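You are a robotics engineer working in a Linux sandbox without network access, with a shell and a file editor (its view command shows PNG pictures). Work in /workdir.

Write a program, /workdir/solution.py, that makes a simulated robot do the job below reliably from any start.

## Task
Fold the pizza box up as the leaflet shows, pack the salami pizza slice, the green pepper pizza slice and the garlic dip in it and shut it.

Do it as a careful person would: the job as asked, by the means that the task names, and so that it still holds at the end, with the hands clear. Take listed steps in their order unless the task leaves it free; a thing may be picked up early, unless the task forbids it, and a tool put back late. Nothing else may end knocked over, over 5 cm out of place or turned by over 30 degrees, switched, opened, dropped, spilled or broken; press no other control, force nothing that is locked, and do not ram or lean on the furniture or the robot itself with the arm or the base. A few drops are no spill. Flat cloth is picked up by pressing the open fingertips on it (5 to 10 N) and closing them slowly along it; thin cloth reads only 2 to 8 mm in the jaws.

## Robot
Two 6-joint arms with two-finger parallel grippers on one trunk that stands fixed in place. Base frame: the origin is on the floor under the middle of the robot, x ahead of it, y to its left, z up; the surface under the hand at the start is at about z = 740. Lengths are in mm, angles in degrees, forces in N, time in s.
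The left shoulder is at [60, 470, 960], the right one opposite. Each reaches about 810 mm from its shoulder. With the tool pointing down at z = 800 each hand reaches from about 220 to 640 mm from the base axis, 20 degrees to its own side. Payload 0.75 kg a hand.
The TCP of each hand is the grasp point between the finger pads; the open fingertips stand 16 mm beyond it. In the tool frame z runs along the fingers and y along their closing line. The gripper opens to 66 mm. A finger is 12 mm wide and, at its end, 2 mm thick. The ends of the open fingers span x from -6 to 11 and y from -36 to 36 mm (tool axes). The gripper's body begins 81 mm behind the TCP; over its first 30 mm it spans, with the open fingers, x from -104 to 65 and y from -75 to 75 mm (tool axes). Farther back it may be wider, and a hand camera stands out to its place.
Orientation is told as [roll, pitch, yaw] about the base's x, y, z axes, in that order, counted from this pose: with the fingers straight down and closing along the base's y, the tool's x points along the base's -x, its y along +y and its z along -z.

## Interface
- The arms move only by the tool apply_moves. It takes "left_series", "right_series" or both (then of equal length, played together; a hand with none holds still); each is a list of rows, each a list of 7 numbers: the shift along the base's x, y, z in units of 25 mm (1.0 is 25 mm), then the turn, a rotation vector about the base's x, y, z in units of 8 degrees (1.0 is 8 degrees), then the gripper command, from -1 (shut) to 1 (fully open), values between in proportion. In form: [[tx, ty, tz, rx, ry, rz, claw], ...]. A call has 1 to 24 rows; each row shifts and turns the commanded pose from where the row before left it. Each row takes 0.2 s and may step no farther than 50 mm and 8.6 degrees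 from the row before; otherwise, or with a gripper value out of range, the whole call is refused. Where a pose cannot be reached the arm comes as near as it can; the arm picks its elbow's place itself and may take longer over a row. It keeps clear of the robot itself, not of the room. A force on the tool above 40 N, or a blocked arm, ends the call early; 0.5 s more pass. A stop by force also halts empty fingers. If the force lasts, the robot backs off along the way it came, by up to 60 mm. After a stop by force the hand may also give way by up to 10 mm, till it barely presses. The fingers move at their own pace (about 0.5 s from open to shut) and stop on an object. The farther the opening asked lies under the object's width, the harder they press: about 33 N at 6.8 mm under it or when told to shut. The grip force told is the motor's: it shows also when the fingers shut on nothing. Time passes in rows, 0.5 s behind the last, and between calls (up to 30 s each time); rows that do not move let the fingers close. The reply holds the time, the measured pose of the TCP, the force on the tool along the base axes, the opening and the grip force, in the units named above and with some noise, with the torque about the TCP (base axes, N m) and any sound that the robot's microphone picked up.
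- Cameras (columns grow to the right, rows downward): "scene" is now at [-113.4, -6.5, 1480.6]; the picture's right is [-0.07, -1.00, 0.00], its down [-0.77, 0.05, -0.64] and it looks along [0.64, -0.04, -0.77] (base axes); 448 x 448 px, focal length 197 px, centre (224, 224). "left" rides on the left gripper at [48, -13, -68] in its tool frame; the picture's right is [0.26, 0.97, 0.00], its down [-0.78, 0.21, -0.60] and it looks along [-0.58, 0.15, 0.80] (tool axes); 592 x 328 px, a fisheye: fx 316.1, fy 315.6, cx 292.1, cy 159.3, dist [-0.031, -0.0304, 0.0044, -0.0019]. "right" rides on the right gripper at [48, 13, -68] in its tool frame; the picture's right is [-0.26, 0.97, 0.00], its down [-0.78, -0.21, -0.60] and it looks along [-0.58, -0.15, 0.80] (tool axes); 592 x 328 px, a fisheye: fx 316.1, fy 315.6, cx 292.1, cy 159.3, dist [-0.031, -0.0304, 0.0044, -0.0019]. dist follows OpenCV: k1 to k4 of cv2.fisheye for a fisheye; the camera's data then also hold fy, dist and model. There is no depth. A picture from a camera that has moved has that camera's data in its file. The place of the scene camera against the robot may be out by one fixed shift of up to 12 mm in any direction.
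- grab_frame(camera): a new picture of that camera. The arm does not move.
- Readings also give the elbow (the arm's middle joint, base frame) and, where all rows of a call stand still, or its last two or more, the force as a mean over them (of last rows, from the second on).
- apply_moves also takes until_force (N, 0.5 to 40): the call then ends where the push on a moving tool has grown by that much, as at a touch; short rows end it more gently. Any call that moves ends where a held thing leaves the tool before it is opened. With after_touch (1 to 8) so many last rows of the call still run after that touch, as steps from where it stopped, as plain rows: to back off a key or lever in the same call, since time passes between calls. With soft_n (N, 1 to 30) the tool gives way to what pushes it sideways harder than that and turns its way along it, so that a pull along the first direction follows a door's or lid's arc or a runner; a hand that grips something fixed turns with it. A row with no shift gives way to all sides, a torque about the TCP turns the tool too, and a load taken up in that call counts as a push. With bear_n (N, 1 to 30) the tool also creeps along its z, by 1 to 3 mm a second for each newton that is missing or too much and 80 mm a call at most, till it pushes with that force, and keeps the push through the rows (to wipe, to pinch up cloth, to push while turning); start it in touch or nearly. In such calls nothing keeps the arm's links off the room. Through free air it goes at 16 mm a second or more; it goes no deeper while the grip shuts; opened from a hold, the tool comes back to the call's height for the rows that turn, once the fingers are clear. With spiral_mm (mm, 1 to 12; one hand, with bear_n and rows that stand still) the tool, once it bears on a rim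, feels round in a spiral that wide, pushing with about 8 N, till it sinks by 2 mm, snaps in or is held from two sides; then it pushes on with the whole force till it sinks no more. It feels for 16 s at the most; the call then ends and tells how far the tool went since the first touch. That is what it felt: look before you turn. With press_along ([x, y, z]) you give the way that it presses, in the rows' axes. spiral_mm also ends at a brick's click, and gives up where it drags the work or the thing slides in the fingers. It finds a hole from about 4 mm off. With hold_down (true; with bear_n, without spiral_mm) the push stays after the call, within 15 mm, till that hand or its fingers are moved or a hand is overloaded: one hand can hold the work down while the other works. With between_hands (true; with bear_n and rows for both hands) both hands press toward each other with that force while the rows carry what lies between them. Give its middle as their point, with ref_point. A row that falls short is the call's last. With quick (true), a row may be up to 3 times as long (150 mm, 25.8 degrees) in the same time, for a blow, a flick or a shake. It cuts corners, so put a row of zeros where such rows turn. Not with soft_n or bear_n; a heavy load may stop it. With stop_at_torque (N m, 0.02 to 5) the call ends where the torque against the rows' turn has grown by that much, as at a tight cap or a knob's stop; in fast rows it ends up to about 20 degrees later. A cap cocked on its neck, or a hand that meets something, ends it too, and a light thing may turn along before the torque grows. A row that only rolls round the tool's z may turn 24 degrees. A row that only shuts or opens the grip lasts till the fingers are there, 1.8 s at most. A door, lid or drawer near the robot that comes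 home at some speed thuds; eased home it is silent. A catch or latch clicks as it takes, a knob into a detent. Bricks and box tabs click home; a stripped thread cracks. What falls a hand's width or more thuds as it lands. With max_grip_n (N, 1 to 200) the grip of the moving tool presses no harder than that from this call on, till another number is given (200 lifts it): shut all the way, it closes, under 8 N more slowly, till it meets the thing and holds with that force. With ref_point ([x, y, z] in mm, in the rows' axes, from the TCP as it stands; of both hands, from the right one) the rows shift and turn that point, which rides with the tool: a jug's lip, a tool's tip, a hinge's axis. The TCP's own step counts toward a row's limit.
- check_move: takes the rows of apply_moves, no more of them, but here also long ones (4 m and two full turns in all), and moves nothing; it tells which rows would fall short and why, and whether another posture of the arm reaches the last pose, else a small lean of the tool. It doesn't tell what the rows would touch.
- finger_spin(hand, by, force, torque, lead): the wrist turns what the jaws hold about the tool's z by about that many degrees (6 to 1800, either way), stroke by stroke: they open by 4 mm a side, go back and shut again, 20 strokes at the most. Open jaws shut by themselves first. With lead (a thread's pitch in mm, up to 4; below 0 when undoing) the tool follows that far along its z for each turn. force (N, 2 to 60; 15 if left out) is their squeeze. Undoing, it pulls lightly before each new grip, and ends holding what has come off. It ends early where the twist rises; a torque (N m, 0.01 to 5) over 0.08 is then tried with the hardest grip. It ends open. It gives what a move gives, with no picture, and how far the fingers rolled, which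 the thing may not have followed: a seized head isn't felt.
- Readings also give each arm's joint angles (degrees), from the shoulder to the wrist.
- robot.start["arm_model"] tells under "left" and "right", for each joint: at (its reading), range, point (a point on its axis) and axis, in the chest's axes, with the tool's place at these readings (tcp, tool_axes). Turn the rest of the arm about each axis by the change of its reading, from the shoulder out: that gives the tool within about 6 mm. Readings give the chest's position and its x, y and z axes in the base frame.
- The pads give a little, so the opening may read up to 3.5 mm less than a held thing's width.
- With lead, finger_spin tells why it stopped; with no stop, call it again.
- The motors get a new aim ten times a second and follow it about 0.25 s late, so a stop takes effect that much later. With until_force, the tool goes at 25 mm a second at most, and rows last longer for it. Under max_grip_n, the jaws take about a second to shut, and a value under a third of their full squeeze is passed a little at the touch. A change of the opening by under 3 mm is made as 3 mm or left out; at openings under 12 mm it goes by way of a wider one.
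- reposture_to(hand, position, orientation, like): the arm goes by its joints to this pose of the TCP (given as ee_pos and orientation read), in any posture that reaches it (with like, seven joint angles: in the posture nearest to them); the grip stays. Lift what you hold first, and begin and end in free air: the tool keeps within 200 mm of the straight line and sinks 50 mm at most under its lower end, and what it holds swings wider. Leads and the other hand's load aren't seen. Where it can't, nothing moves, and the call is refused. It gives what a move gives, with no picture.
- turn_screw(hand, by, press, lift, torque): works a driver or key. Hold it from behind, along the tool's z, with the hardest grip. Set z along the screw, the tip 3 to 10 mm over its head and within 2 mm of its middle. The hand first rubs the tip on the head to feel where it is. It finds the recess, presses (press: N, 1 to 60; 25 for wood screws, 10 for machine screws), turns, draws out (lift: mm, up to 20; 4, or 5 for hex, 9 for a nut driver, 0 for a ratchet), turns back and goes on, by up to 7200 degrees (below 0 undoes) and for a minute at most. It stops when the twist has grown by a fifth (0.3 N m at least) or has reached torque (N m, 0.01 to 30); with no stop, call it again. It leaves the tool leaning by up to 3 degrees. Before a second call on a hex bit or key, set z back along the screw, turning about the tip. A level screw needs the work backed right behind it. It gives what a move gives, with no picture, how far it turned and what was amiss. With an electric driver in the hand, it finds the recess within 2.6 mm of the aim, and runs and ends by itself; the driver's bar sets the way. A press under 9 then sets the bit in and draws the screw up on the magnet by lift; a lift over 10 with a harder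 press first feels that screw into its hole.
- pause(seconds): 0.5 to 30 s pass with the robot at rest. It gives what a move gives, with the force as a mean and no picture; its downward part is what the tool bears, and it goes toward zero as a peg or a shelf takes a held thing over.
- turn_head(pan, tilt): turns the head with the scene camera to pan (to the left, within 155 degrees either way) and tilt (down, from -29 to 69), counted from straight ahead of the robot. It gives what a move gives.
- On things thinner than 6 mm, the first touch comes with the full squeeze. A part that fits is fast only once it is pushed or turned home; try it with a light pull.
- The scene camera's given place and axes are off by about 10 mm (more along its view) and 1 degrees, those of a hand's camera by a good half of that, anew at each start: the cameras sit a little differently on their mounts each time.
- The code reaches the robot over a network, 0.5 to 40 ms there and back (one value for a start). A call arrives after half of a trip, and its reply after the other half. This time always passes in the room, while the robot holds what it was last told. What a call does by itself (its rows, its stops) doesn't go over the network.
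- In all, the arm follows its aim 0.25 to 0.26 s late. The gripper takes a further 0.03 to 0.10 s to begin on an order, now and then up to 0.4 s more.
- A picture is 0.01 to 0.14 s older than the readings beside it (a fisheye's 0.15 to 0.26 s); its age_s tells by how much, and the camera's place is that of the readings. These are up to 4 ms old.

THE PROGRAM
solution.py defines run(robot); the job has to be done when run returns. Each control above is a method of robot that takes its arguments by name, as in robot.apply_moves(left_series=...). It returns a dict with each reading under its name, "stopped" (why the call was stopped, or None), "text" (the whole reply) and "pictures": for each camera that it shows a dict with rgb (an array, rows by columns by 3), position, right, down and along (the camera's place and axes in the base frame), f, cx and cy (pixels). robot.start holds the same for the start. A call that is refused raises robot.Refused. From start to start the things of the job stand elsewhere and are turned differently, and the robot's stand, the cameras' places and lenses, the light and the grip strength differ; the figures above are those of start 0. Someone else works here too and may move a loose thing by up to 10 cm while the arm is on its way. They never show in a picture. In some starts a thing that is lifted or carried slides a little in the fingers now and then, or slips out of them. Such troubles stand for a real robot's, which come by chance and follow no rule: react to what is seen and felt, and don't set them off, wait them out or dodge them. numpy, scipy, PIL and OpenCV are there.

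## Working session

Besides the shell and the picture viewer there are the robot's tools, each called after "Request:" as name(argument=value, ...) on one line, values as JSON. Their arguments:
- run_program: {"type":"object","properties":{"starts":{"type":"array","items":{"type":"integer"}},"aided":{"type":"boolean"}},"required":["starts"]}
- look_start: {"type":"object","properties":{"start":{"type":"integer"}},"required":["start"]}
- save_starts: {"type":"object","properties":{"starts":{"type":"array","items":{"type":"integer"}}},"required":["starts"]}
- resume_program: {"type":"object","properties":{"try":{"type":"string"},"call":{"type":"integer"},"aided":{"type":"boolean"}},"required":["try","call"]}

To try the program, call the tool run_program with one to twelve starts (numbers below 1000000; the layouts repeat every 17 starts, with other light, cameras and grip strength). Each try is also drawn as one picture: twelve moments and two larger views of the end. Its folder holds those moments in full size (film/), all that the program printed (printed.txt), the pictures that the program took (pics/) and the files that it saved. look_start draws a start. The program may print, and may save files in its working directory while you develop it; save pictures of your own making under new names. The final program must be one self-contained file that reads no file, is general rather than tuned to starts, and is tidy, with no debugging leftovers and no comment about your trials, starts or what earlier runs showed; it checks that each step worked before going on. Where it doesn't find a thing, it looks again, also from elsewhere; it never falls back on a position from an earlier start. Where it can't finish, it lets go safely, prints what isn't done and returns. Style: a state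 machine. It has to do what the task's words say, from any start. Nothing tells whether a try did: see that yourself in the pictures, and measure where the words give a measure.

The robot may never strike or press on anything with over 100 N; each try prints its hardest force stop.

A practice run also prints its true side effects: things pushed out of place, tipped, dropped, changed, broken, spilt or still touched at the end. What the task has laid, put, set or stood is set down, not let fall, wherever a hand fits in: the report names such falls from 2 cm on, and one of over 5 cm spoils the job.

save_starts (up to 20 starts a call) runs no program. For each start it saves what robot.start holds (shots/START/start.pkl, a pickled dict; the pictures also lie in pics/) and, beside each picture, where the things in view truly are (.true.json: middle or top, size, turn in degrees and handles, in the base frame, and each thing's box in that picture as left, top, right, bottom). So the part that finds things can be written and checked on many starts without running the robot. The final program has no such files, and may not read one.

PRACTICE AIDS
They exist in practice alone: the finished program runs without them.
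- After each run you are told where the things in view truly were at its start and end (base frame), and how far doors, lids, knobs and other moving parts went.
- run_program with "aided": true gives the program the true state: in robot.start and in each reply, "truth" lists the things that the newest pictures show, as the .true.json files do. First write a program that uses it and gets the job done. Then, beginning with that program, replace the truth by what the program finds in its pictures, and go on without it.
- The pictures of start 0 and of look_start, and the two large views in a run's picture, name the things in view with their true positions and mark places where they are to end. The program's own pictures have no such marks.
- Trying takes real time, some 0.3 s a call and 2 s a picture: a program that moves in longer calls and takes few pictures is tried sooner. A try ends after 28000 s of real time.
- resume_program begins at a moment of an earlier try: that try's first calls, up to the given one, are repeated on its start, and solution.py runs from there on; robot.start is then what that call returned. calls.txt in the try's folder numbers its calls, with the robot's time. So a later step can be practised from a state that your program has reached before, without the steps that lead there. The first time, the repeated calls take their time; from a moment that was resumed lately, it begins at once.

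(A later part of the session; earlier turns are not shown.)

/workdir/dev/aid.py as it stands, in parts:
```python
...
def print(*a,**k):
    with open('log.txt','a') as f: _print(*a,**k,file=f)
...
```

Request:
run_program(starts=[17,19,25,32,40,46], aided=true)

```text
start 17: the program ran to its end; ended at 802 s after 406 calls; force stops 0; side effects: none; picture: runs/058_start17/film.png
truly, at the start (base frame, mm): pizza box middle [539.0, -265.0, 741.0], turned 5.0 degrees; salami pizza slice middle [636.0, 243.0, 761.0], turned -90.0 degrees; pizza box inside top [539.0, -264.0, 743.0], turned 5.0 degrees; green pepper pizza slice middle [549.0, 242.0, 761.0], turned 90.0 degrees; garlic dip middle [454.0, 243.0, 764.0], turned -90.0 degrees; pizza box left back ear middle [418.0, -160.0, 741.0], turned to 0.0 degrees (shut 90.0, open 0.0); pizza box left lid wing middle [417.0, -45.0, 741.0], turned to 0.0 degrees (shut 90.0, open 0.0); pizza box left side middle [428.0, -275.0, 741.0], turned to 0.0 degrees (shut 90.0, open 0.0); pizza box back wall middle [528.0, -149.0, 741.0], turned to -0.0 degrees (shut 90.0, open 0.0); pizza box lid middle [518.0, -39.0, 741.0], turned to 0.0 degrees (shut 90.0, open 0.0); pizza box left front ear middle [439.0, -392.0, 741.0], turned to -0.0 degrees (shut 90.0, open 0.0); pizza box lid flap middle [508.0, 67.0, 741.0], turned to 0.0 degrees (shut 90.0, open 0.0); pizza box front wall middle [549.0, -381.0, 741.0], turned to -0.0 degrees (shut 90.0, open 0.0); pizza box right back ear middle [639.0, -140.0, 741.0], turned to 0.0 degrees (shut 90.0, open 0.0); pizza box right lid wing middle [618.0, -26.0, 741.0], turned to 0.0 degrees (shut 90.0, open 0.0); pizza box wall top middle [552.0, -409.0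, 741.0], turned to -0.0 degrees (shut 90.0, open 0.0)
truly, at the end (base frame, mm): pizza box middle [432.0, -72.0, 742.0], turned -166.0 degrees; salami pizza slice middle [636.0, 243.0, 761.0], turned -90.0 degrees; pizza box inside top [433.0, -73.0, 743.0], turned -166.0 degrees; green pepper pizza slice middle [549.0, 242.0, 761.0], turned 90.0 degrees; garlic dip middle [454.0, 243.0, 764.0], turned -90.0 degrees; pizza box lid flap middle [515.0, -395.0, 742.0], turned to 0.8 degrees (shut 90.0, open 0.0); pizza box right lid wing middle [391.0, -320.0, 742.0], turned to 0.1 degrees (shut 90.0, open 0.0); pizza box lid middle [489.0, -292.0, 741.0], turned to 0.1 degrees (shut 90.0, open 0.0); pizza serving board middle [544.0, 243.0, 746.0], turned -90.0 degrees
truly, parts that move: pizza box left back ear turns from 90 (shut) to 0 (open) degrees: 0 at the start, -16.8 to 157.1 on the way, 93.1 at the end; pizza box left lid wing turns from 90 (shut) to 0 (open) degrees: 0 at the start, 0 to 0.1 on the way, 0.1 at the end; pizza box left side turns from 90 (shut) to 0 (open) degrees: 0 at the start, 0 to 143.5 on the way, 89.3 at the end; pizza box back wall turns from 90 (shut) to 0 (open) degrees: -0 at the start, -1 to 1 on the way, -0.1 at the end; pizza box lid turns from 90 (shut) to 0 (open) degrees: 0 at the start, -0.2 to 1 on the way, 0.1 at the end; pizza box left front ear turns from 90 (shut) to 0 (open) degrees: -0 at the start, -16.5 to 155 on the way, 89.6 at the end; pizza box lid flap turns from 90 (shut) to 0 (open) degrees: 0 at the start, 0 to 0.9 on the way, 0.8 at the end; pizza box front wall turns from 90 (shut) to 0 (open) degrees: -0 at the start, -2.1 to 90.6 on the way, 89.4 at the end

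start 19: the program ran to its end; ended at 766 s after 400 calls; force stops 0; side effects: none; picture: runs/058_start19/film.png
truly, at the start (base frame, mm): pizza box middle [264.0, -195.0, 741.0], turned -5.0 degrees; salami pizza slice middle [442.0, 290.0, 761.0], turned -90.0 degrees; pizza box inside top [264.0, -193.0, 743.0], turned -5.0 degrees; green pepper pizza slice middle [355.0, 289.0, 761.0], turned 90.0 degrees; garlic dip middle [260.0, 290.0, 764.0], turned -90.0 degrees; pizza serving board middle [350.0, 290.0, 746.0], turned -90.0 degrees; pizza box lid flap middle [295.0, 138.0, 741.0], turned to 0.0 degrees (shut 90.0, open 0.0); pizza box back wall middle [275.0, -79.0, 741.0], turned to -0.0 degrees (shut 90.0, open 0.0); pizza box right back ear middle [385.0, -90.0, 741.0], turned to 0.0 degrees (shut 90.0, open 0.0); pizza box left back ear middle [164.0, -69.0, 741.0], turned to 0.0 degrees (shut 90.0, open 0.0); pizza box lid middle [285.0, 32.0, 741.0], turned to 0.0 degrees (shut 90.0, open 0.0); pizza box right lid wing middle [386.0, 25.0, 741.0], turned to 0.0 degrees (shut 90.0, open 0.0); pizza box right side middle [375.0, -205.0, 741.0], turned to 0.0 degrees (shut 90.0, open 0.0); pizza box left side middle [153.0, -184.0, 741.0], turned to -0.0 degrees (shut 90.0, open 0.0); pizza box left lid wing middle [185.0, 44.0, 741.0], turned to 0.0 degrees (shut 90.0, open 0.0); pizza box front wall middle [253.0, -310.0, 741.0], turned to -0.0 degrees (shut 90.0, open 0.0)
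truly, at the end (base frame, mm): pizza box middle [436.0, -75.0, 742.0], turned 179.0 degrees; salami pizza slice middle [442.0, 290.0, 761.0], turned -90.0 degrees; pizza box inside top [436.0, -77.0, 743.0], turned 179.0 degrees; green pepper pizza slice middle [355.0, 289.0, 761.0], turned 90.0 degrees; garlic dip middle [260.0, 290.0, 764.0], turned -90.0 degrees; pizza box lid flap middle [430.0, -409.0, 742.0], turned to 0.3 degrees (shut 90.0, open 0.0); pizza serving board middle [350.0, 290.0, 746.0], turned -90.0 degrees; pizza box right lid wing middle [330.0, -304.0, 742.0], turned to 0.2 degrees (shut 90.0, open 0.0); pizza box lid middle [432.0, -303.0, 741.0], turned to 0.1 degrees (shut 90.0, open 0.0); pizza box left lid wing middle [533.0, -308.0, 742.0], turned to 0.1 degrees (shut 90.0, open 0.0); pizza box back wall middle [434.0, -192.0, 742.0], turned to -0.1 degrees (shut 90.0, open 0.0); pizza box right back ear middle [375.0, -162.0, 766.0], turned to 91.0 degrees (shut 90.0, open 0.0)
truly, parts that move: pizza box lid flap turns from 90 (shut) to 0 (open) degrees: 0 at the start, 0 to 0.4 on the way, 0.3 at the end; pizza box back wall turns from 90 (shut) to 0 (open) degrees: -0 at the start, -1.5 to 1 on the way, -0.1 at the end; pizza box right back ear turns from 90 (shut) to 0 (open) degrees: 0 at the start, -27.8 to 153.6 on the way, 91 at the end; pizza box left back ear turns from 90 (shut) to 0 (open) degrees: 0 at the start, -12.3 to 156.5 on the way, 92.7 at the end; pizza box lid turns from 90 (shut) to 0 (open) degrees: 0 at the start, -0.4 to 2.8 on the way, 0.1 at the end; pizza box right lid wing turns from 90 (shut) to 0 (open) degrees: 0 at the start, 0 to 0.2 on the way, 0.2 at the end; pizza box right side turns from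 90 (shut) to 0 (open) degrees: 0 at the start, 0 to 147.9 on the way, 89.1 at the end; pizza box left side turns from 90 (shut) to 0 (open) degrees: -0 at the start, -0 to 141.8 on the way, 88.9 at the end

start 25: the program ran to its end; ended at 779 s after 393 calls; force stops 0; side effects: none; picture: runs/058_start25/film.png
truly, at the start (base frame, mm): pizza box middle [339.0, -186.0, 741.0], turned 22.0 degrees; salami pizza slice middle [492.0, 290.0, 761.0], turned -90.0 degrees; pizza box inside top [338.0, -185.0, 743.0], turned 22.0 degrees; green pepper pizza slice middle [405.0, 289.0, 761.0], turned 90.0 degrees; garlic dip middle [310.0, 290.0, 764.0], turned -90.0 degrees; pizza box back wall middle [295.0, -79.0, 741.0], turned to -0.0 degrees (shut 90.0, open 0.0); pizza serving board middle [400.0, 290.0, 746.0], turned -90.0 degrees; pizza box lid middle [253.0, 24.0, 741.0], turned to -0.0 degrees (shut 90.0, open 0.0); pizza box left back ear middle [192.0, -121.0, 741.0], turned to 0.0 degrees (shut 90.0, open 0.0); pizza box right back ear middle [398.0, -37.0, 741.0], turned to 0.0 degrees (shut 90.0, open 0.0); pizza box left lid wing middle [158.0, -11.0, 741.0], turned to 0.0 degrees (shut 90.0, open 0.0); pizza box right lid wing middle [345.0, 65.0, 741.0], turned to 0.0 degrees (shut 90.0, open 0.0); pizza box left side middle [236.0, -228.0, 741.0], turned to 0.0 degrees (shut 90.0, open 0.0); pizza box right side middle [442.0, -145.0, 741.0], turned to -0.0 degrees (shut 90.0, open 0.0); pizza box lid flap middle [213.0, 123.0, 741.0], turned to 0.0 degrees (shut 90.0, open 0.0); pizza box front wall middle [383.0, -294.0, 741.0], turned to -0.0 degrees (shut 90.0, open 0.0)
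truly, at the end (base frame, mm): pizza box middle [427.0, -74.0, 742.0], turned -179.0 degrees; salami pizza slice middle [492.0, 290.0, 761.0], turned -90.0 degrees; pizza box inside top [427.0, -76.0, 743.0], turned -179.0 degrees; green pepper pizza slice middle [405.0, 289.0, 761.0], turned 90.0 degrees; garlic dip middle [310.0, 290.0, 764.0], turned -90.0 degrees; pizza box lid flap middle [430.0, -408.0, 742.0], turned to 0.6 degrees (shut 90.0, open 0.0); pizza box right lid wing middle [328.0, -306.0, 742.0], turned to 0.1 degrees (shut 90.0, open 0.0); pizza serving board middle [400.0, 290.0, 746.0], turned -90.0 degrees; pizza box lid middle [429.0, -302.0, 741.0], turned to 0.2 degrees (shut 90.0, open 0.0); pizza box left lid wing middle [530.0, -304.0, 742.0], turned to 0.1 degrees (shut 90.0, open 0.0); pizza box back wall middle [428.0, -191.0, 742.0], turned to -0.3 degrees (shut 90.0, open 0.0); pizza box right back ear middle [369.0, -162.0, 767.0], turned to 92.3 degrees (shut 90.0, open 0.0)
truly, parts that move: pizza box back wall turns from 90 (shut) to 0 (open) degrees: -0 at the start, -1 to 1.3 on the way, -0.3 at the end; pizza box lid turns from 90 (shut) to 0 (open) degrees: -0 at the start, -0 to 2.2 on the way, 0.2 at the end; pizza box left back ear turns from 90 (shut) to 0 (open) degrees: 0 at the start, -14.7 to 157.8 on the way, 93.6 at the end; pizza box right back ear turns from 90 (shut) to 0 (open) degrees: 0 at the start, -14.4 to 155.6 on the way, 92.3 at the end; pizza box left lid wing turns from 90 (shut) to 0 (open) degrees: 0 at the start, 0 to 0.1 on the way, 0.1 at the end; pizza box right lid wing turns from 90 (shut) to 0 (open) degrees: 0 at the start, 0 to 0.1 on the way, 0.1 at the end; pizza box left side turns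 from 90 (shut) to 0 (open) degrees: 0 at the start, 0 to 143 on the way, 89.2 at the end; pizza box right side turns from 90 (shut) to 0 (open) degrees: -0 at the start, -0 to 142.8 on the way, 89.2 at the end

start 32: the program ran to its end; ended at 646 s after 329 calls; force stops 0; side effects: none; picture: runs/058_start32/film.png
truly, at the start (base frame, mm): pizza box middle [409.0, -217.0, 741.0], turned -8.0 degrees; salami pizza slice middle [542.0, 240.0, 761.0], turned -90.0 degrees; pizza box inside top [409.0, -216.0, 743.0], turned -8.0 degrees; green pepper pizza slice middle [455.0, 239.0, 761.0], turned 90.0 degrees; garlic dip middle [360.0, 240.0, 764.0], turned -90.0 degrees; pizza serving board middle [450.0, 240.0, 746.0], turned -90.0 degrees; pizza box left back ear middle [316.0, -86.0, 741.0], turned to 0.0 degrees (shut 90.0, open 0.0); pizza box lid flap middle [458.0, 113.0, 741.0], turned to 0.0 degrees (shut 90.0, open 0.0); pizza box left side middle [299.0, -201.0, 741.0], turned to 0.0 degrees (shut 90.0, open 0.0); pizza box left lid wing middle [343.0, 26.0, 741.0], turned to 0.0 degrees (shut 90.0, open 0.0); pizza box back wall middle [426.0, -102.0, 741.0], turned to -0.0 degrees (shut 90.0, open 0.0); pizza box lid middle [442.0, 7.0, 741.0], turned to 0.0 degrees (shut 90.0, open 0.0); pizza box left front ear middle [282.0, -317.0, 741.0], turned to -0.0 degrees (shut 90.0, open 0.0); pizza box right lid wing middle [543.0, -4.0, 741.0], turned to 0.0 degrees (shut 90.0, open 0.0); pizza box right back ear middle [536.0, -119.0, 741.0], turned to 0.0 degrees (shut 90.0, open 0.0); pizza box front wall middle [392.0, -332.0, 741.0], turned to -0.0 degrees (shut 90.0, open 0.0)
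truly, at the end (base frame, mm): pizza box middle [426.0, -75.0, 742.0], turned 180.0 degrees; salami pizza slice middle [542.0, 240.0, 761.0], turned -90.0 degrees; pizza box inside top [426.0, -77.0, 743.0], turned 180.0 degrees; green pepper pizza slice middle [455.0, 239.0, 761.0], turned 90.0 degrees; garlic dip middle [360.0, 240.0, 764.0], turned -90.0 degrees; pizza box lid flap middle [424.0, -409.0, 742.0], turned to 0.1 degrees (shut 90.0, open 0.0); pizza box right lid wing middle [323.0, -305.0, 742.0], turned to 0.2 degrees (shut 90.0, open 0.0); pizza box lid middle [425.0, -303.0, 741.0], turned to 0.1 degrees (shut 90.0, open 0.0); pizza serving board middle [450.0, 240.0, 746.0], turned -90.0 degrees; pizza box left lid wing middle [526.0, -306.0, 742.0], turned to 0.1 degrees (shut 90.0, open 0.0)
truly, parts that move: pizza box left back ear turns from 90 (shut) to 0 (open) degrees: 0 at the start, -19.5 to 156.8 on the way, 93 at the end; pizza box lid flap turns from 90 (shut) to 0 (open) degrees: 0 at the start, 0 to 0.1 on the way, 0.1 at the end; pizza box left side turns from 90 (shut) to 0 (open) degrees: 0 at the start, 0 to 144.5 on the way, 88.8 at the end; pizza box left lid wing turns from 90 (shut) to 0 (open) degrees: 0 at the start, 0 to 0.1 on the way, 0.1 at the end; pizza box back wall turns from 90 (shut) to 0 (open) degrees: -0 at the start, -1.4 to 1.1 on the way, -0.1 at the end; pizza box lid turns from 90 (shut) to 0 (open) degrees: 0 at the start, 0 to 1.9 on the way, 0.1 at the end; pizza box left front ear turns from 90 (shut) to 0 (open) degrees: -0 at the start, -19.2 to 157.5 on the way, 89.6 at the end; pizza box right lid wing turns from 90 (shut) to 0 (open) degrees: 0 at the start, 0 to 0.2 on the way, 0.2 at the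 end

start 40: the program ran to its end; ended at 760 s after 401 calls; force stops 0; side effects: none; picture: runs/058_start40/film.png
truly, at the start (base frame, mm): pizza box middle [393.0, -161.0, 741.0], turned 0.0 degrees; salami pizza slice middle [542.0, 291.0, 761.0], turned -90.0 degrees; pizza box inside top [393.0, -160.0, 743.0], turned 0.0 degrees; green pepper pizza slice middle [455.0, 289.0, 761.0], turned 90.0 degrees; garlic dip middle [360.0, 290.0, 764.0], turned -90.0 degrees; pizza box left back ear middle [283.0, -45.0, 741.0], turned to 0.0 degrees (shut 90.0, open 0.0); pizza box left side middle [282.0, -161.0, 741.0], turned to 0.0 degrees (shut 90.0, open 0.0); pizza box back wall middle [394.0, -45.0, 741.0], turned to -0.0 degrees (shut 90.0, open 0.0); pizza box left lid wing middle [294.0, 70.0, 741.0], turned to 0.0 degrees (shut 90.0, open 0.0); pizza serving board middle [450.0, 290.0, 746.0], turned -90.0 degrees; pizza box lid middle [395.0, 66.0, 741.0], turned to 0.0 degrees (shut 90.0, open 0.0); pizza box left front ear middle [282.0, -278.0, 741.0], turned to -0.0 degrees (shut 90.0, open 0.0); pizza box lid flap middle [395.0, 172.0, 741.0], turned to 0.0 degrees (shut 90.0, open 0.0); pizza box right back ear middle [505.0, -46.0, 741.0], turned to 0.0 degrees (shut 90.0, open 0.0); pizza box front wall middle [393.0, -278.0, 741.0], turned to -0.0 degrees (shut 90.0, open 0.0); pizza box right side middle [505.0, -162.0, 741.0], turned to 0.0 degrees (shut 90.0, open 0.0)
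truly, at the end (base frame, mm): pizza box middle [433.0, -74.0, 742.0], turned -180.0 degrees; salami pizza slice middle [542.0, 291.0, 761.0], turned -90.0 degrees; pizza box inside top [433.0, -76.0, 743.0], turned -180.0 degrees; green pepper pizza slice middle [455.0, 289.0, 761.0], turned 90.0 degrees; garlic dip middle [360.0, 290.0, 764.0], turned -90.0 degrees; pizza box lid flap middle [434.0, -408.0, 742.0], turned to 0.3 degrees (shut 90.0, open 0.0); pizza box right lid wing middle [333.0, -305.0, 742.0], turned to 0.2 degrees (shut 90.0, open 0.0); pizza box lid middle [434.0, -301.0, 741.0], turned to 0.3 degrees (shut 90.0, open 0.0); pizza serving board middle [450.0, 290.0, 746.0], turned -90.0 degrees; pizza box left lid wing middle [535.0, -304.0, 742.0], turned to 0.3 degrees (shut 90.0, open 0.0); pizza box back wall middle [434.0, -190.0, 742.0], turned to -0.4 degrees (shut 90.0, open 0.0); pizza box right back ear middle [374.0, -161.0, 767.0], turned to 92.4 degrees (shut 90.0, open 0.0)
truly, parts that move: pizza box left back ear turns from 90 (shut) to 0 (open) degrees: 0 at the start, -7.9 to 158 on the way, 93.8 at the end; pizza box left side turns from 90 (shut) to 0 (open) degrees: 0 at the start, 0 to 139.7 on the way, 89.1 at the end; pizza box back wall turns from 90 (shut) to 0 (open) degrees: -0 at the start, -1.7 to 1 on the way, -0.4 at the end; pizza box left lid wing turns from 90 (shut) to 0 (open) degrees: 0 at the start, 0 to 0.3 on the way, 0.3 at the end; pizza box lid turns from 90 (shut) to 0 (open) degrees: 0 at the start, 0 to 1.3 on the way, 0.3 at the end; pizza box left front ear turns from 90 (shut) to 0 (open) degrees: -0 at the start, -7.6 to 157.3 on the way, 89.6 at the end; pizza box lid flap turns from 90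 (shut) to 0 (open) degrees: 0 at the start, 0 to 0.3 on the way, 0.3 at the end; pizza box right back ear turns from 90 (shut) to 0 (open) degrees: 0 at the start, -16.9 to 156 on the way, 92.4 at the end

start 46: the program ran to its end; ended at 794 s after 439 calls; force stops 1, the hardest at 40 N; side effects: none; picture: runs/058_start46/film.png
truly, at the start (base frame, mm): pizza box middle [306.0, -211.0, 741.0], turned -7.0 degrees; salami pizza slice middle [442.0, 291.0, 761.0], turned -90.0 degrees; pizza box inside top [306.0, -210.0, 743.0], turned -7.0 degrees; green pepper pizza slice middle [355.0, 289.0, 761.0], turned 90.0 degrees; garlic dip middle [260.0, 290.0, 764.0], turned -90.0 degrees; pizza box lid middle [333.0, 14.0, 741.0], turned to 0.0 degrees (shut 90.0, open 0.0); pizza box back wall middle [320.0, -96.0, 741.0], turned to -0.0 degrees (shut 90.0, open 0.0); pizza box right lid wing middle [434.0, 6.0, 741.0], turned to 0.0 degrees (shut 90.0, open 0.0); pizza box right back ear middle [430.0, -110.0, 741.0], turned to 0.0 degrees (shut 90.0, open 0.0); pizza box left lid wing middle [233.0, 30.0, 741.0], turned to 0.0 degrees (shut 90.0, open 0.0); pizza box left back ear middle [210.0, -83.0, 741.0], turned to 0.0 degrees (shut 90.0, open 0.0); pizza box lid flap middle [346.0, 120.0, 741.0], turned to 0.0 degrees (shut 90.0, open 0.0); pizza box right side middle [416.0, -225.0, 741.0], turned to 0.0 degrees (shut 90.0, open 0.0); pizza box left side middle [196.0, -198.0, 741.0], turned to 0.0 degrees (shut 90.0, open 0.0); pizza serving board middle [350.0, 290.0, 746.0], turned -90.0 degrees; pizza box front wall middle [292.0, -327.0, 741.0], turned to -0.0 degrees (shut 90.0, open 0.0)
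truly, at the end (base frame, mm): pizza box middle [358.0, -171.0, 741.0], turned 171.0 degrees; salami pizza slice middle [442.0, 291.0, 761.0], turned -90.0 degrees; pizza box inside top [358.0, -173.0, 743.0], turned 171.0 degrees; green pepper pizza slice middle [355.0, 289.0, 761.0], turned 90.0 degrees; garlic dip middle [260.0, 290.0, 764.0], turned -90.0 degrees; pizza box lid flap middle [307.0, -501.0, 742.0], turned to 0.3 degrees (shut 90.0, open 0.0); pizza box lid middle [323.0, -395.0, 742.0], turned to -0.0 degrees (shut 90.0, open 0.0); pizza box left lid wing middle [423.0, -414.0, 742.0], turned to 0.1 degrees (shut 90.0, open 0.0); pizza box right lid wing middle [223.0, -383.0, 742.0], turned to 0.1 degrees (shut 90.0, open 0.0); pizza serving board middle [350.0, 290.0, 746.0], turned -90.0 degrees; pizza box back wall middle [340.0, -286.0, 742.0], turned to 0.0 degrees (shut 90.0, open 0.0); pizza box left back ear middle [406.0, -266.0, 768.0], turned to 92.8 degrees (shut 90.0, open 0.0); pizza box right back ear middle [286.0, -247.0, 767.0], turned to 93.5 degrees (shut 90.0, open 0.0); pizza box left side middle [446.0, -185.0, 766.0], turned to 84.6 degrees (shut 90.0, open 0.0); pizza box right side middle [272.0, -157.0, 766.0], turned to 88.1 degrees (shut 90.0, open 0.0)
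truly, parts that move: pizza box lid turns from 90 (shut) to 0 (open) degrees: 0 at the start, -0.1 to 2.3 on the way, -0 at the end; pizza box back wall turns from 90 (shut) to 0 (open) degrees: -0 at the start, -2.7 to 1.2 on the way, 0 at the end; pizza box right lid wing turns from 90 (shut) to 0 (open) degrees: 0 at the start, 0 to 0.1 on the way, 0.1 at the end; pizza box right back ear turns from 90 (shut) to 0 (open) degrees: 0 at the start, -26.3 to 158.5 on the way, 93.5 at the end; pizza box left lid wing turns from 90 (shut) to 0 (open) degrees: 0 at the start, 0 to 0.1 on the way, 0.1 at the end; pizza box left back ear turns from 90 (shut) to 0 (open) degrees: 0 at the start, -11.5 to 157.3 on the way, 92.8 at the end; pizza box lid flap turns from 90 (shut) to 0 (open) degrees: 0 at the start, 0 to 0.7 on the way, 0.3 at the end; pizza box right side turns from 90 (shut) to 0 (open) degrees: 0 at the start, 0 to 146.9 on the way, 88.1 at the end
```

```bash
cd /workdir; cat > dev/brief.py <<'E'
import sys,glob,re
for d in sorted(glob.glob('/workdir/runs/%s_start*'%sys.argv[1])):
    out=[]; 
    for l in open(d+'/log.txt'):
        w=l.split()
        if not w: continue
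        if l.startswith('=='):
            k=w.index('CK'); out.append('[%s@%s]'%(w[k-1].replace('fold_','').replace('_front',''),w[k+1]))
        elif l.startswith('  #'):
            if len(w)>2 and w[2].startswith('top'): out.append(('c' if w[2]=='top' else 's')+w[-1][1:])
            elif len(w)>2 and w[2]=='held' and w[-1][0]=='a': out.append('p'+w[-1][1:])
        elif l.startswith(' #'):
            if w[1]=='look' and float(w[4])<0.85: out.append('?%s:%s,%s'%(w[0],w[3],w[4]))
        elif 'heard' in l: out.append('<%s>'%' '.join(w[2:]))
        elif 'STOP' in l: out.append('STOP%s(%s)'%(w[0],'force' if 'force' in l else 'left' if 'left the' in l else l[20:70]))
        else: out.append('{%s}'%l.strip()[:int(sys.argv[2]) if len(sys.argv)>2 else 110])
    print(d[-10:],' '.join(out))
E
python3 dev/brief.py 058
```

```text
58_start17 [survey@0] [sides@29] [side+@29] c4 c51 s70 s139 p146 [side-@104] ?#109:n65,0.80 STOP#137(left) c21 s67 s135 p74 p144 [ears@205] ?#219:n59,0.80 ?#240:n15,0.75 ?#253:n32,0.84 [raise@275] ?#296:n70,0.83 [roll@325] STOP#332(left) [lock@339] <click, click> [crease_lid@344] [wing+@344] {#360 SHORT clock: 710.2 left_ee_pos: [446.4, 32.2, 897.3] left_orientation: [0.5, -10.5, -47.4] left_wrist_for} {crease_lid: the left hand fell short} [crease_lid@369] [wing+@369] STOP#370( row 19 (left hand): the arm was blocked (hand on ) {crease_lid: stopped in row 19 (left hand): the arm was blocked (hand on the other arm); the commanded pose is } [crease_lid@379] [wing+@379] STOP#380( row 19 (left hand): the arm was blocked (hand on ) {#380 SHORT clock: 750.4 left_ee_pos: [486.1, 53.6, 887.0] left_orientation: [0.6, -11.0, -40.7] left_wrist_for} {crease_lid: stopped in row 19 (left hand): the arm was blocked (hand on the other arm); the commanded pose is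 } [crease_lid@389] [wing+@389] STOP#390( row 19 (left hand): the arm was blocked (hand on ) {#390 SHORT clock: 770.5 left_ee_pos: [486.5, 52.2, 890.2] left_orientation: [-0.2, -10.8, -40.5] left_wrist_fo} {crease_lid: stopped in row 19 (left hand): the arm was blocked (hand on the other arm); the commanded pose is } [crease_lid@399] [wing+@399] STOP#400( row 19 (left hand): the arm was blocked (hand on ) {#400 SHORT clock: 790.5 left_ee_pos: [486.7, 54.7, 890.3] left_orientation: [0.2, -11.1, -40.5] left_wrist_for} {crease_lid: stopped in row 19 (left hand): the arm was blocked (hand on the other arm); the commanded pose is } {Not done: the step "crease_lid" did not work, and what follows it is left.} {END t=802 real=962 432,-72,742 y-166 t0}
58_start19 [survey@0] {CHK 255 every row is in reach} {CHK 250 every row is in reach} {CHK 245 every row is in reach} {CHK 240 every row is in reach} {CHK 230 left hand would fall short: row 1 (row 1: the arm would meet the robot's body; short by 17.0 mm and 0.} {CHK 215 left hand would fall short: row 1 (row 1: the arm would meet the robot's body; short by 35.0 mm and 0.} [sides@35] [side-@35] c50 s70 s134 p142 [side+@93] c0 c3 STOP#127(left) c21 s68 s136 p81 p148 [ears@203] ?#211:n72,0.82 ?#221:n61,0.81 [raise@261] [roll@313] STOP#316(left) [lock@325] <click, click> [crease_lid@331] [wing+@331] {#344 SHORT clock: 665.2 left_ee_pos: [473.8, 26.9, 896.1] left_orientation: [1.4, -11.6, -50.0] left_wrist_for} {crease_lid: the left hand fell short} [crease_lid@353] [wing+@353] {#354 SHORT clock: 685.3 left_ee_pos: [488.2, 61.3, 901.5] left_orientation: [1.5, -10.8, -47.2] left_wrist_for} {crease_lid: the left hand fell short} {#356 SHORT clock: 687.0 left_ee_pos: [488.3, 61.2, 901.5] left_orientation: [1.5, -10.8, -47.2] left_wrist_for}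 {withdrawing: the right hand fell short} {#358 SHORT clock: 688.7 left_ee_pos: [488.3, 61.2, 901.5] left_orientation: [1.5, -10.8, -47.2] left_wrist_for} {withdrawing: the right hand fell short} {#360 SHORT clock: 690.4 left_ee_pos: [488.3, 61.2, 901.5] left_orientation: [1.5, -10.8, -47.2] left_wrist_for} {withdrawing: the right hand fell short} [crease_lid@368] [wing+@368] STOP#369( row 20 (left hand): the arm was blocked (hand on ) {#369 SHORT clock: 710.4 left_ee_pos: [501.4, 40.5, 892.3] left_orientation: [1.6, -13.1, -44.7] left_wrist_for} {crease_lid: stopped in row 20 (left hand): the arm was blocked (hand on the other arm); the commanded pose is } [crease_lid@378] [wing+@378] {#379 SHORT clock: 730.2 left_ee_pos: [487.0, 50.0, 900.2] left_orientation: [1.0, -11.7, -46.9] left_wrist_for} {crease_lid: the left hand fell short} [crease_lid@388] [wing+@388] {#389 SHORT clock: 750.2 left_ee_pos: [487.1, 60.6, 902.3] left_orientation: [1.2, -10.9, -47.3] left_wrist_for} {crease_lid: the left hand fell short} {#391 SHORT clock: 751.9 left_ee_pos: [487.4, 60.3, 902.2] left_orientation: [1.2, -11.0, -47.3] left_wrist_for} {withdrawing: the right hand fell short} {#393 SHORT clock: 753.6 left_ee_pos: [487.4, 60.3, 902.2] left_orientation: [1.2, -11.0, -47.3] left_wrist_for} {withdrawing: the right hand fell short} {#395 SHORT clock: 755.3 left_ee_pos: [487.4, 60.3, 902.2] left_orientation: [1.2, -11.0, -47.3] left_wrist_for} {withdrawing: the right hand fell short} {Not done: the step "crease_lid" did not work, and what follows it is left.} {END t=766 real=947 436,-75,742 y179 t0 be+=91}
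58_start25 [survey@0] [sides@29] [side-@29] c54 s136 p143 [side+@80] c10 STOP#122(left) c27 s79 s135 p74 p143 [ears@196] ?#205:n60,0.81 ?#215:n57,0.79 [raise@255] [roll@304] [lock@317] <click, click> [crease_lid@323] [wing+@323] {#337 SHORT clock: 680.3 left_ee_pos: [469.0, 37.5, 891.3] left_orientation: [0.7, -9.8, -48.4] left_wrist_forc} {crease_lid: the left hand fell short} {#339 SHORT clock: 682.0 left_ee_pos: [468.6, 37.1, 891.1] left_orientation: [0.7, -9.8, -48.5] left_wrist_forc} {withdrawing: the right hand fell short} {#341 SHORT clock: 683.7 left_ee_pos: [468.6, 37.1, 891.1] left_orientation: [0.7, -9.8, -48.5] left_wrist_forc} {withdrawing: the right hand fell short} {#343 SHORT clock: 685.4 left_ee_pos: [468.6, 37.1, 891.1] left_orientation: [0.7, -9.8, -48.5] left_wrist_forc} {withdrawing: the right hand fell short} [crease_lid@351] [wing+@351] {#352 SHORT clock: 704.3 left_ee_pos: [476.0, 65.4, 897.4] left_orientation: [0.9, -8.5, -46.8] left_wrist_forc} {crease_lid: the left hand fell short} [crease_lid@361] [wing+@361] STOP#362( row 19 (left hand): the arm was blocked (hand on ) {crease_lid: stopped in row 19 (left hand): the arm was blocked (hand on the other arm); the commanded pose is } [crease_lid@371] [wing+@371] {#372 SHORT clock: 744.4 left_ee_pos: [481.2, 67.2, 896.4] left_orientation: [0.8, -8.8, -46.1] left_wrist_forc} {crease_lid: the left hand fell short} [crease_lid@381] [wing+@381] {#382 SHORT clock: 763.9 left_ee_pos: [477.3, 65.5, 896.5] left_orientation: [0.8, -8.6, -46.4] left_wrist_forc} {crease_lid: the left hand fell short} {#384 SHORT clock: 765.6 left_ee_pos: [477.4, 65.5, 896.4] left_orientation: [0.8, -8.7, -46.4] left_wrist_forc} {withdrawing: the right hand fell short} {#386 SHORT clock: 767.3 left_ee_pos: [477.4, 65.5, 896.4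] left_orientation: [0.8, -8.7, -46.4] left_wrist_forc} {withdrawing: the right hand fell short} {#388 SHORT clock: 769.0 left_ee_pos: [477.4, 65.5, 896.4] left_orientation: [0.8, -8.7, -46.4] left_wrist_forc} {withdrawing: the right hand fell short} {Not done: the step "crease_lid" did not work, and what follows it is left.} {END t=779 real=934 427,-74,742 y-179 t0 be+=92}
58_start32 [survey@0] [sides@29] [side-@29] c54 s136 p144 [side+@87] c8 c59 s134 p145 [ears@137] ?#140:n53,0.84 ?#146:n59,0.77 ?#155:n48,0.74 [raise@200] [roll@250] [lock@263] <click, click> [crease_lid@269] [wing+@269] {#283 SHORT clock: 553.4 left_ee_pos: [466.3, 31.5, 894.2] left_orientation: [2.4, -10.4, -48.0] left_wrist_for} {crease_lid: the left hand fell short} [crease_lid@292] [wing+@292] STOP#293( row 20 (left hand): the arm was blocked (hand on ) {#293 SHORT clock: 573.7 left_ee_pos: [493.8, 48.6, 888.7] left_orientation: [2.4, -11.1, -41.8] left_wrist_for} {crease_lid: stopped in row 20 (left hand): the arm was blocked (hand on the other arm); the commanded pose is } [crease_lid@302] [wing+@302] STOP#303( row 19 (left hand): the arm was blocked (hand on ) {crease_lid: stopped in row 19 (left hand): the arm was blocked (hand on the other arm); the commanded pose is } [crease_lid@312] [wing+@312] STOP#313( row 19 (left hand): the arm was blocked (hand on ) {#313 SHORT clock: 614.0 left_ee_pos: [494.3, 49.5, 891.8] left_orientation: [2.9, -11.3, -42.2] left_wrist_for} {crease_lid: stopped in row 19 (left hand): the arm was blocked (hand on the other arm); the commanded pose is } [crease_lid@322] [wing+@322] STOP#323( row 19 (left hand): the arm was blocked (hand on ) {#323 SHORT clock: 634.2 left_ee_pos: [491.0, 45.4, 889.3] left_orientation: [2.1, -11.1, -42.5] left_wrist_for} {crease_lid: stopped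 in row 19 (left hand): the arm was blocked (hand on the other arm); the commanded pose is } {Not done: the step "crease_lid" did not work, and what follows it is left.} {END t=646 real=794 426,-75,742 y180 t0}
58_start40 [survey@0] [sides@29] [side-@29] c35 s69 s134 p140 [side+@92] c-0 c8 c55 s73 STOP#153(left) s134 p77 p144 [ears@201] ?#211:n63,0.81 ?#222:n58,0.78 ?#225:n38,0.83 ?#236:n41,0.84 [raise@265] ?#287:n81,0.84 [roll@320] [lock@333] <click, click> [crease_lid@339] [wing+@339] {#352 SHORT clock: 667.2 left_ee_pos: [475.2, 47.8, 895.3] left_orientation: [-3.2, -7.8, -46.3] left_wrist_for} {crease_lid: the left hand fell short} [crease_lid@361] [wing+@361] {#362 SHORT clock: 686.9 left_ee_pos: [490.0, 67.3, 892.6] left_orientation: [-3.5, -7.6, -42.1] left_wrist_for} {crease_lid: the left hand fell short} [crease_lid@371] [wing+@371] STOP#372( row 19 (left hand): the arm was blocked (hand on ) {crease_lid: stopped in row 19 (left hand): the arm was blocked (hand on the other arm); the commanded pose is } [crease_lid@381] [wing+@381] {#382 SHORT clock: 726.5 left_ee_pos: [491.3, 73.8, 893.8] left_orientation: [-3.5, -7.9, -41.7] left_wrist_for} {crease_lid: the left hand fell short} {#384 SHORT clock: 728.1 left_ee_pos: [491.2, 73.4, 892.9] left_orientation: [-3.5, -7.8, -41.7] left_wrist_for} {withdrawing: the right hand fell short} [crease_lid@393] [wing+@393] {#394 SHORT clock: 747.4 left_ee_pos: [490.7, 68.8, 893.8] left_orientation: [-3.6, -7.5, -42.0] left_wrist_for} {crease_lid: the left hand fell short} {Not done: the step "crease_lid" did not work, and what follows it is left.} {END t=760 real=945 433,-74,742 y-180 t0 be+=92}
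58_start46 [survey@0] {CHK 255 every row is in reach} {CHK 250 every row is in reach} {CHK 245 every row is in reach} {CHK 240 every row is in reach} {CHK 230 left hand would fall short: row 1 (row 1: the arm would meet the robot's body; short by 15.0 mm and 0.} {CHK 215 left hand would fall short: row 1 (row 1: the arm would meet the robot's body; short by 33.0 mm and 0.} [sides@35] [side-@35] c8 c60 s132 p142 [side+@101] c4 STOP#122(left) c23 s68 s135 p81 p147 [ears@199] ?#208:n70,0.80 ?#218:n60,0.77 [raise@259] [roll@312] STOP#315(left) [roll@324] STOP#329(left) [roll@337] STOP#354(force) [roll@358] [roll@374] {roll_front: the left hand cannot reach [383. -67. 785.]} [roll@398] {roll_front: the left hand cannot reach [387. -66. 784.]} [roll@421] {roll_front: the left hand cannot reach [378. -75. 786.]} {Not done: the step "roll_front" did not work, and what follows it is left.} {END t=794 real=1031 358,-171,741 y171 t0 si+=88 be+=94 si-=85 be-=93}
```

```bash
cd /workdir; sed -i "s/print('#%d SHORT'%s.n,r\['text'\]\[:200\].replace('\\\\n',' '))/print('#%d SHORT'%s.n,r['text'][r['text'].index('out of reach'):][:120].replace('\\\\n',' '))/" dev/aid.py; grep -c "index('out of reach')" dev/aid.py; sed -n '/side+ CK 93/,/fold_ears CK/p' runs/058_start19/log.txt | cut -c1-110; sed -n '/side+ CK 87/,/#112/p' runs/058_start32/log.txt | head -16| cut -c1-110
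```

```text
1
== crease side+ CK 93 t=149 390,-257,742 y-1 t0 si-=85
 #96 look r n66 0.96 s0.5 at 385,-256,-1 off -5,1,-0.4 z-0.3 
  #101 side+ edge i-19,7 o46,-0 F-1,14 w66/0 a-0
  #102 side+ pinch i-18,2 o48,-2 F20,14 w66/0 a0
  #103 side+ t3 i-18,2 o47,5 F12,13 w65/16 a9
  #104 side+ t12 i-16,2 o39,12 F12,12 w55/0 a0
  #105 side+ top i-18,2 o19,35 F22,3 w50/0 a0
 #109 look r n86 1.00 s1.1 at 380,-256,-3 off -3,2,-0.5 z-0.3 si+=-2~2(0)
  #112 side+ edge i-18,6 o47,-1 F-1,15 w66/4 a0
  #113 side+ pinch i-16,1 o49,-2 F23,12 w65/2 a-0
  #114 side+ t3 i-16,2 o48,5 F12,14 w64/15 a8
  #115 side+ t12 i-15,2 o45,14 F12,13 w61/8 a18
  #116 side+ top i-15,2 o20,33 F20,7 w47/0 a3
 #120 look r n81 0.99 s1.7 at 378,-255,-3 off -1,3,-0.2 z-0.3 si+=-1~2(3)
  #123 side+ edge i-19,6 o46,-1 F-2,14 w65/4 a3
  #124 side+ pinch i-16,1 o49,-2 F22,13 w65/2 a3
  #125 side+ t3 i-16,1 o47,5 F12,13 w63/14 a11
  #126 side+ t12 i-16,2 o46,14 F10,13 w62/11 a21
#127 STOP stopped in row 6 (right hand): the held thing left the tool; the commanded pose is now the
  #127 side+ top i-11,2 o24,34 F4,-1 w48/0 a21
 #131 look r n81 0.99 s1.8 at 365,-256,-6 off -2,1,0.1 z-0.3 si+=22~3(21)
  #135 side+ pinch i-19,1 o44,-0 F23,8 w63/16 a21
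  #136 side+ top80/42/50 i-18,3 o12,30 F23,4 w40/13 a68
 #140 look r n75 0.99 s2.5 at 345,-255,-8 off -3,-1,-0.2 z-0.3 si+=33~3(31)
  #147 side+ pinch i-22,1 o37,-0 F24,6 w58/3 a37
  #150 side+ top131/42/16 i-14,9 o-13,10 F22,4 w2/26 a136
 #154 look r n70 0.97 s1.7 at 343,-252,-9 off 2,1,0.5 z-0.3 si+=74~1(70)
  #159 side+ over i-109,26 o-44,19 F3,3 w66/0 a81
  #160 side+ held i-110,26 o-44,19 F3,2 w66/0 a81
 #164 look r n62 0.98 s2.2 at 302,-236,-16 off 2,4,-0.0 z-0.3 si+=74~1(70)
 #167 look r n68 1.00 s0.8 at 300,-238,-16 off -0,2,-0.2 z-0.3 
 #172 look r n97 0.98 s1.4 at 299,-238,-16 off -2,2,0.1 z-0.3 
 #180 look r n106 0.94 s1.1 at 404,-264,-8 off -2,-0,-0.4 z-0.3 
 #183 look l n95 0.99 s0.7 at 402,-263,-8 off -4,1,-0.4 z-0.3 
 #191 look r n70 0.95 s0.8 at 404,-263,-8 off -2,1,-0.1 z-0.4 
  #197 side+ over i-96,30 o-30,25 F14,9 w66/0 a140
  #198 side+ more i-97,29 o-31,24 F11,10 w66/0 a142
  #199 side+ held i-100,26 o-34,21 F8,10 w66/0 a148
 #203 look r n69 0.93 s1.0 at 403,-264,-8 off -2,0,0.5 z-0.4 si+=91~1(88) fe+=-0~0(-13) be+=0~0(-13)
== fold_ears CK 203 t=350 405,-264,742 y-9 t0 si+=88 fe+=-13 be+=-13 si-=84
== crease side+ CK 87 t=141 423,-265,742 y-7 t0 si-=86 fe-=-7 be-=-8
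 #90 look r n86 0.99 s0.5 at 426,-265,-6 off 3,-0,0.7 z-0.1 
  #95 side+ edge i-18,7 o47,0 F-1,15 w66/1 a-0
  #96 side+ pinch i-18,2 o48,-1 F19,17 w66/0 a0
  #97 side+ t3 i-18,2 o47,6 F11,14 w65/14 a9
  #98 side+ t12 i-16,2 o43,15 F10,12 w60/10 a19
  #99 side+ top i-15,3 o19,34 F22,5 w46/0 a8
 #103 look r n86 0.99 s1.0 at 420,-264,-8 off 4,1,0.5 z-0.1 si+=5~2(8)
  #106 side+ edge i-17,6 o48,-1 F1,13 w64/2 a8
  #107 side+ pinch i-15,3 o49,-0 F25,15 w64/2 a8
  #108 side+ t3 i-15,3 o48,6 F16,9 w63/15 a16
  #109 side+ t12 i-14,3 o45,15 F14,11 w61/10 a28
  #110 side+ top i-11,4 o26,37 F20,10 w50/4 a59
 #114 look r n82 1.00 s1.0 at 413,-266,-9 off 4,-1,-0.0 z-0.1 si+=27~2(26)
  #121 side+ pinch i-20,2 o42,1 F22,11 w62/16 a26
  #125 side+ top131/42/14 i-12,6 o-11,8 F14,12 w2/33 a134
```

```bash
cd /workdir; sed -n '/raise_front CK/,/CK 358/p' runs/058_start46/log.txt | cut -c1-150 | sed 's/be[+-]=[0-9]*//g'; sed -n '/roll_front CK/,/crease_lid CK/p' runs/058_start32/log.txt | cut -c1-150 | sed 's/be[+-]=[0-9]*//g'
```

```text
== raise_front CK 259 t=493 416,-283,742 y-7 t0 si+=88 fe+=94  si-=85 fe-=94 
 #263 look r n95 0.93 s1.3 at 419,-282,-7 off 4,-1,0.5 z-0.1 
 #275 look r n92 0.98 s0.9 at 375,-72,173 off 3,-0,0.6 z0.0 
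 #278 look r n68 0.88 s1.0 at 375,-72,172 off 3,0,0.5 z0.2 
 #281 look l n68 0.91 s0.6 at 374,-75,173 off 2,-3,0.5 z0.2 
  #295 under p0,-188,3 F-0,-2,-4 w30/1 369,-73,759 y173 t9 si+=88 fe+=94  si-=86 fe-=94 
  #300 bent p0,-146,37 F3,-8,4 w31/1 368,-78,742 y173 t0 to=70 in=12 si+=88 fe+=94  si-=85 fe-=94 
  #306 raise16 p4,-148,50 F-1,-3,-6 w30/1 366,-81,741 y173 t0 fr=14 to=53 in=5 si+=88 fe+=94  si-=85 fe-=94 
  #307 raise50 p5,-108,76 F4,-6,2 w30/1 366,-81,741 y173 t0 fr=41 to=64 in=8 si+=88 fe+=94  si-=85 fe-=94 
  #308 raise84 p3,-66,73 F5,-6,3 w30/0 366,-81,741 y173 t0 fr=69 to=70 in=9 si+=88 fe+=94  si-=85 fe-=94 
 #312 look l n92 0.99 s1.3 at 367,-84,174 off 1,-3,0.9 z0.2 fr=32~1(31) to=34~4(35) in=1~5(1)
== roll_front CK 312 t=586 366,-81,741 y173 t0 fr=31 to=35 si+=88 fe+=94  si-=85 fe-=94 
  #314 up p4,-58,45 F5,-5,5 w44/1 366,-81,741 y173 t0 fr=88 to=94 in=12 si+=90 fe+=92  si-=90 fe-=93 
#315 STOP stopped in row 8 (left hand): the held thing left the tool; the commanded pose is now the 
  #315 down p2,-82,22 F-5,7,2 w30/2 366,-81,741 y173 t0 fr=90 to=97 in=51 si+=90 fe+=91  si-=90 fe-=90 
  #316 in68 p1,-69,21 F-7,8,0 w21/23 366,-86,741 y173 t0 fr=90 to=96 in=62 si+=90 fe+=90  si-=90 fe-=90 
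  #317 in82 p1,-70,23 F-6,8,-0 w18/24 365,-89,741 y173 t0 fr=89 to=90 in=72 si+=89 fe+=90  si-=89 fe-=90 
  #318 in94 p1,-73,24 F-4,7,2 w15/16 365,-89,741 y173 t0 fr=89 to=80 in=88 si+=89 fe+=90  si-=89 fe-=90 
  #319 in104 p1,-77,24 F-6,7,1 w12/25 365,-89,742 y173 t0 fr=89 to=74 in=98 si+=89 fe+=90  si-=89 fe-=90 
  #320 in90 p1,-79,24 F5,-8,10 w12/25 365,-87,741 y173 t0 fr=90 to=72 in=99 si+=89 fe+=90  si-=88 fe-=90 
 #324 look l n85 0.99 s1.8 at 367,-81,173 off -0,-5,0.5 z0.2 fr=48~2(50) to=58~5(54) in=43~5(51) fe+=98~1(89)
== roll_front CK 324 t=609 367,-76,742 y173 t0 fr=50 to=54 in=51 si+=88 fe+=89  si-=85 fe-=89 
  #327 up p3,-72,18 F6,-6,2 w44/0 364,-112,742 y173 t0 fr=28 to=49 in=48 si+=88 fe+=89  si-=85 fe-=89 
  #328 down p6,-65,14 F7,-9,2 w32/0 363,-118,742 y173 t0 fr=41 to=49 in=47 si+=88 fe+=89  si-=85 fe-=89 
#329 STOP stopped in row 2 (left hand): the held thing left the tool; the commanded pose is now the 
  #329 in68 p3,-76,29 F-1,1,1 w14/3 362,-122,742 y172 t1 fr=52 to=35 in=31 si+=88 fe+=89  si-=85 fe-=89 
  #330 in82 p3,-66,29 F-5,8,3 w11/13 362,-121,742 y172 t0 fr=55 to=32 in=24 si+=88 fe+=89  si-=85 fe-=89 
  #331 in94 p3,-69,28 F-3,6,4 w10/13 362,-121,742 y172 t0 fr=52 to=31 in=23 si+=88 fe+=89  si-=85 fe-=89 
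  #332 in104 p3,-71,29 F-5,8,3 w8/19 362,-121,742 y172 t0 fr=53 to=26 in=20 si+=88 fe+=89  si-=85 fe-=89 
  #333 in90 p2,-71,31 F4,-5,16 w8/19 362,-119,742 y172 t0 fr=58 to=28 in=18 si+=88 fe+=89  si-=85 fe-=89 
 #337 look l n63 0.91 s2.1 at 365,-99,173 off 3,14,0.6 z0.2 fr=56~5(40) to=49~5(42) in=35~6(37) fe+=98~1(89)
== roll_front CK 337 t=632 362,-113,742 y172 t0 fr=40 to=42 in=37 si+=88 fe+=89  si-=85 fe-=89 
 #340 look r n91 0.89 s2.1 at 366,-101,172 off 4,12,0.0 z0.2 fr=50~4(40) to=47~5(42) in=32~5(37) fe+=98~1(89)
 #345 look l n69 0.96 s1.5 at 365,-103,172 off 3,10,0.3 z0.3 fr=51~2(40) to=49~5(42) in=35~6(37) fe+=98~1(89)
  #348 up p8,-45,60 F13,-12,30 w44/0 362,-113,741 y172 t0 fr=83 to=54 in=49 si+=88 fe+=89  si-=85 fe-=89 
  #349 down p7,-51,48 F10,-10,23 w32/6 362,-113,741 y172 t0 fr=91 to=46 in=63 si+=88 fe+=104  si-=85 fe-=98 
  #350 in68 p6,-60,49 F5,-3,20 w19/10 363,-113,741 y172 t0 fr=91 to=47 in=71 si+=88 fe+=99  si-=85 fe-=96 
  #351 in82 p5,-65,51 F8,-7,20 w13/7 363,-113,741 y172 t0 fr=91 to=58 in=66 si+=88 fe+=97  si-=86 fe-=94 
  #352 in94 p4,-69,52 F10,-10,22 w10/21 363,-114,741 y171 t0 fr=91 to=58 in=72 si+=88 fe+=96  si-=86 fe-=94 
  #353 in104 p4,-71,52 F11,-10,24 w10/19 363,-114,741 y171 t0 fr=91 to=59 in=72 si+=88 fe+=96  si-=86 fe-=94 
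#354 STOP stopped in row 2 (left hand): the force on the tool passed its limit at 40 N (the readings
  #354 in90 p4,-76,52 F-2,4,4 w9/18 364,-115,741 y171 t0 fr=91 to=61 in=72 si+=88 fe+=94  si-=86 fe-=94 
 #358 look l n88 1.00 s2.0 at 366,-106,172 off 2,8,0.9 z0.3 fr=60~2(52) to=57~5(53) in=44~5(49)
== roll_front CK 358 t=666 364,-114,742 y171 t0 fr=52 to=53 in=49 si+=88 fe+=92  si-=85 fe-=88 
== roll_front CK 250 t=489 337,-99,741 y174 t0 fr=30 to=36 si+=87 fe+=92  si-=86 fe-=93 
  #253 up p4,-59,47 F5,-7,7 w44/0 337,-99,741 y174 t0 fr=82 to=93 in=12 si+=90 fe+=93  si-=90 fe-=94 
  #254 down p4,-65,23 F5,-10,6 w31/4 337,-99,741 y174 t0 fr=91 to=98 in=44 si+=90 fe+=93  si-=90 fe-=93 
  #255 in68 p3,-72,25 F-0,1,6 w20/21 337,-100,741 y173 t0 fr=91 to=96 in=61 si+=90 fe+=92  si-=90 fe-=92 
  #256 in82 p3,-76,26 F2,-1,7 w16/24 337,-100,741 y173 t0 fr=91 to=84 in=79 si+=90 fe+=92  si-=90 fe-=92 
  #257 in94 p3,-79,27 F1,-2,7 w13/32 337,-100,741 y173 t0 fr=91 to=75 in=92 si+=90 fe+=92  si-=90 fe-=92 
  #258 in104 p3,-84,28 F1,-2,7 w9/31 337,-100,741 y173 t0 fr=90 to=69 in=109 si+=88 fe+=90  si-=88 fe-=90 
  #259 in90 p3,-84,27 F12,-19,18 w9/29 337,-100,741 y173 t0 fr=90 to=79 in=101 si+=89 fe+=90  si-=89 fe-=90 
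 #263 look l n89 1.00 s0.9 at 338,-98,-186 off 1,2,0.5 z0.0 fr=92~7(90) to=80~7(79) in=100~7(100)
== lock_front CK 263 t=512 337,-100,741 y173 t0 fr=90 to=79 in=100 si+=89 fe+=90  si-=89 fe-=90 
#267 heard: click, click
== crease_lid CK 269 t=527 337,-100,741 y173 t0 fr=90 to=81 in=98 si+=89 fe+=90  si-=89 fe-=90 
```

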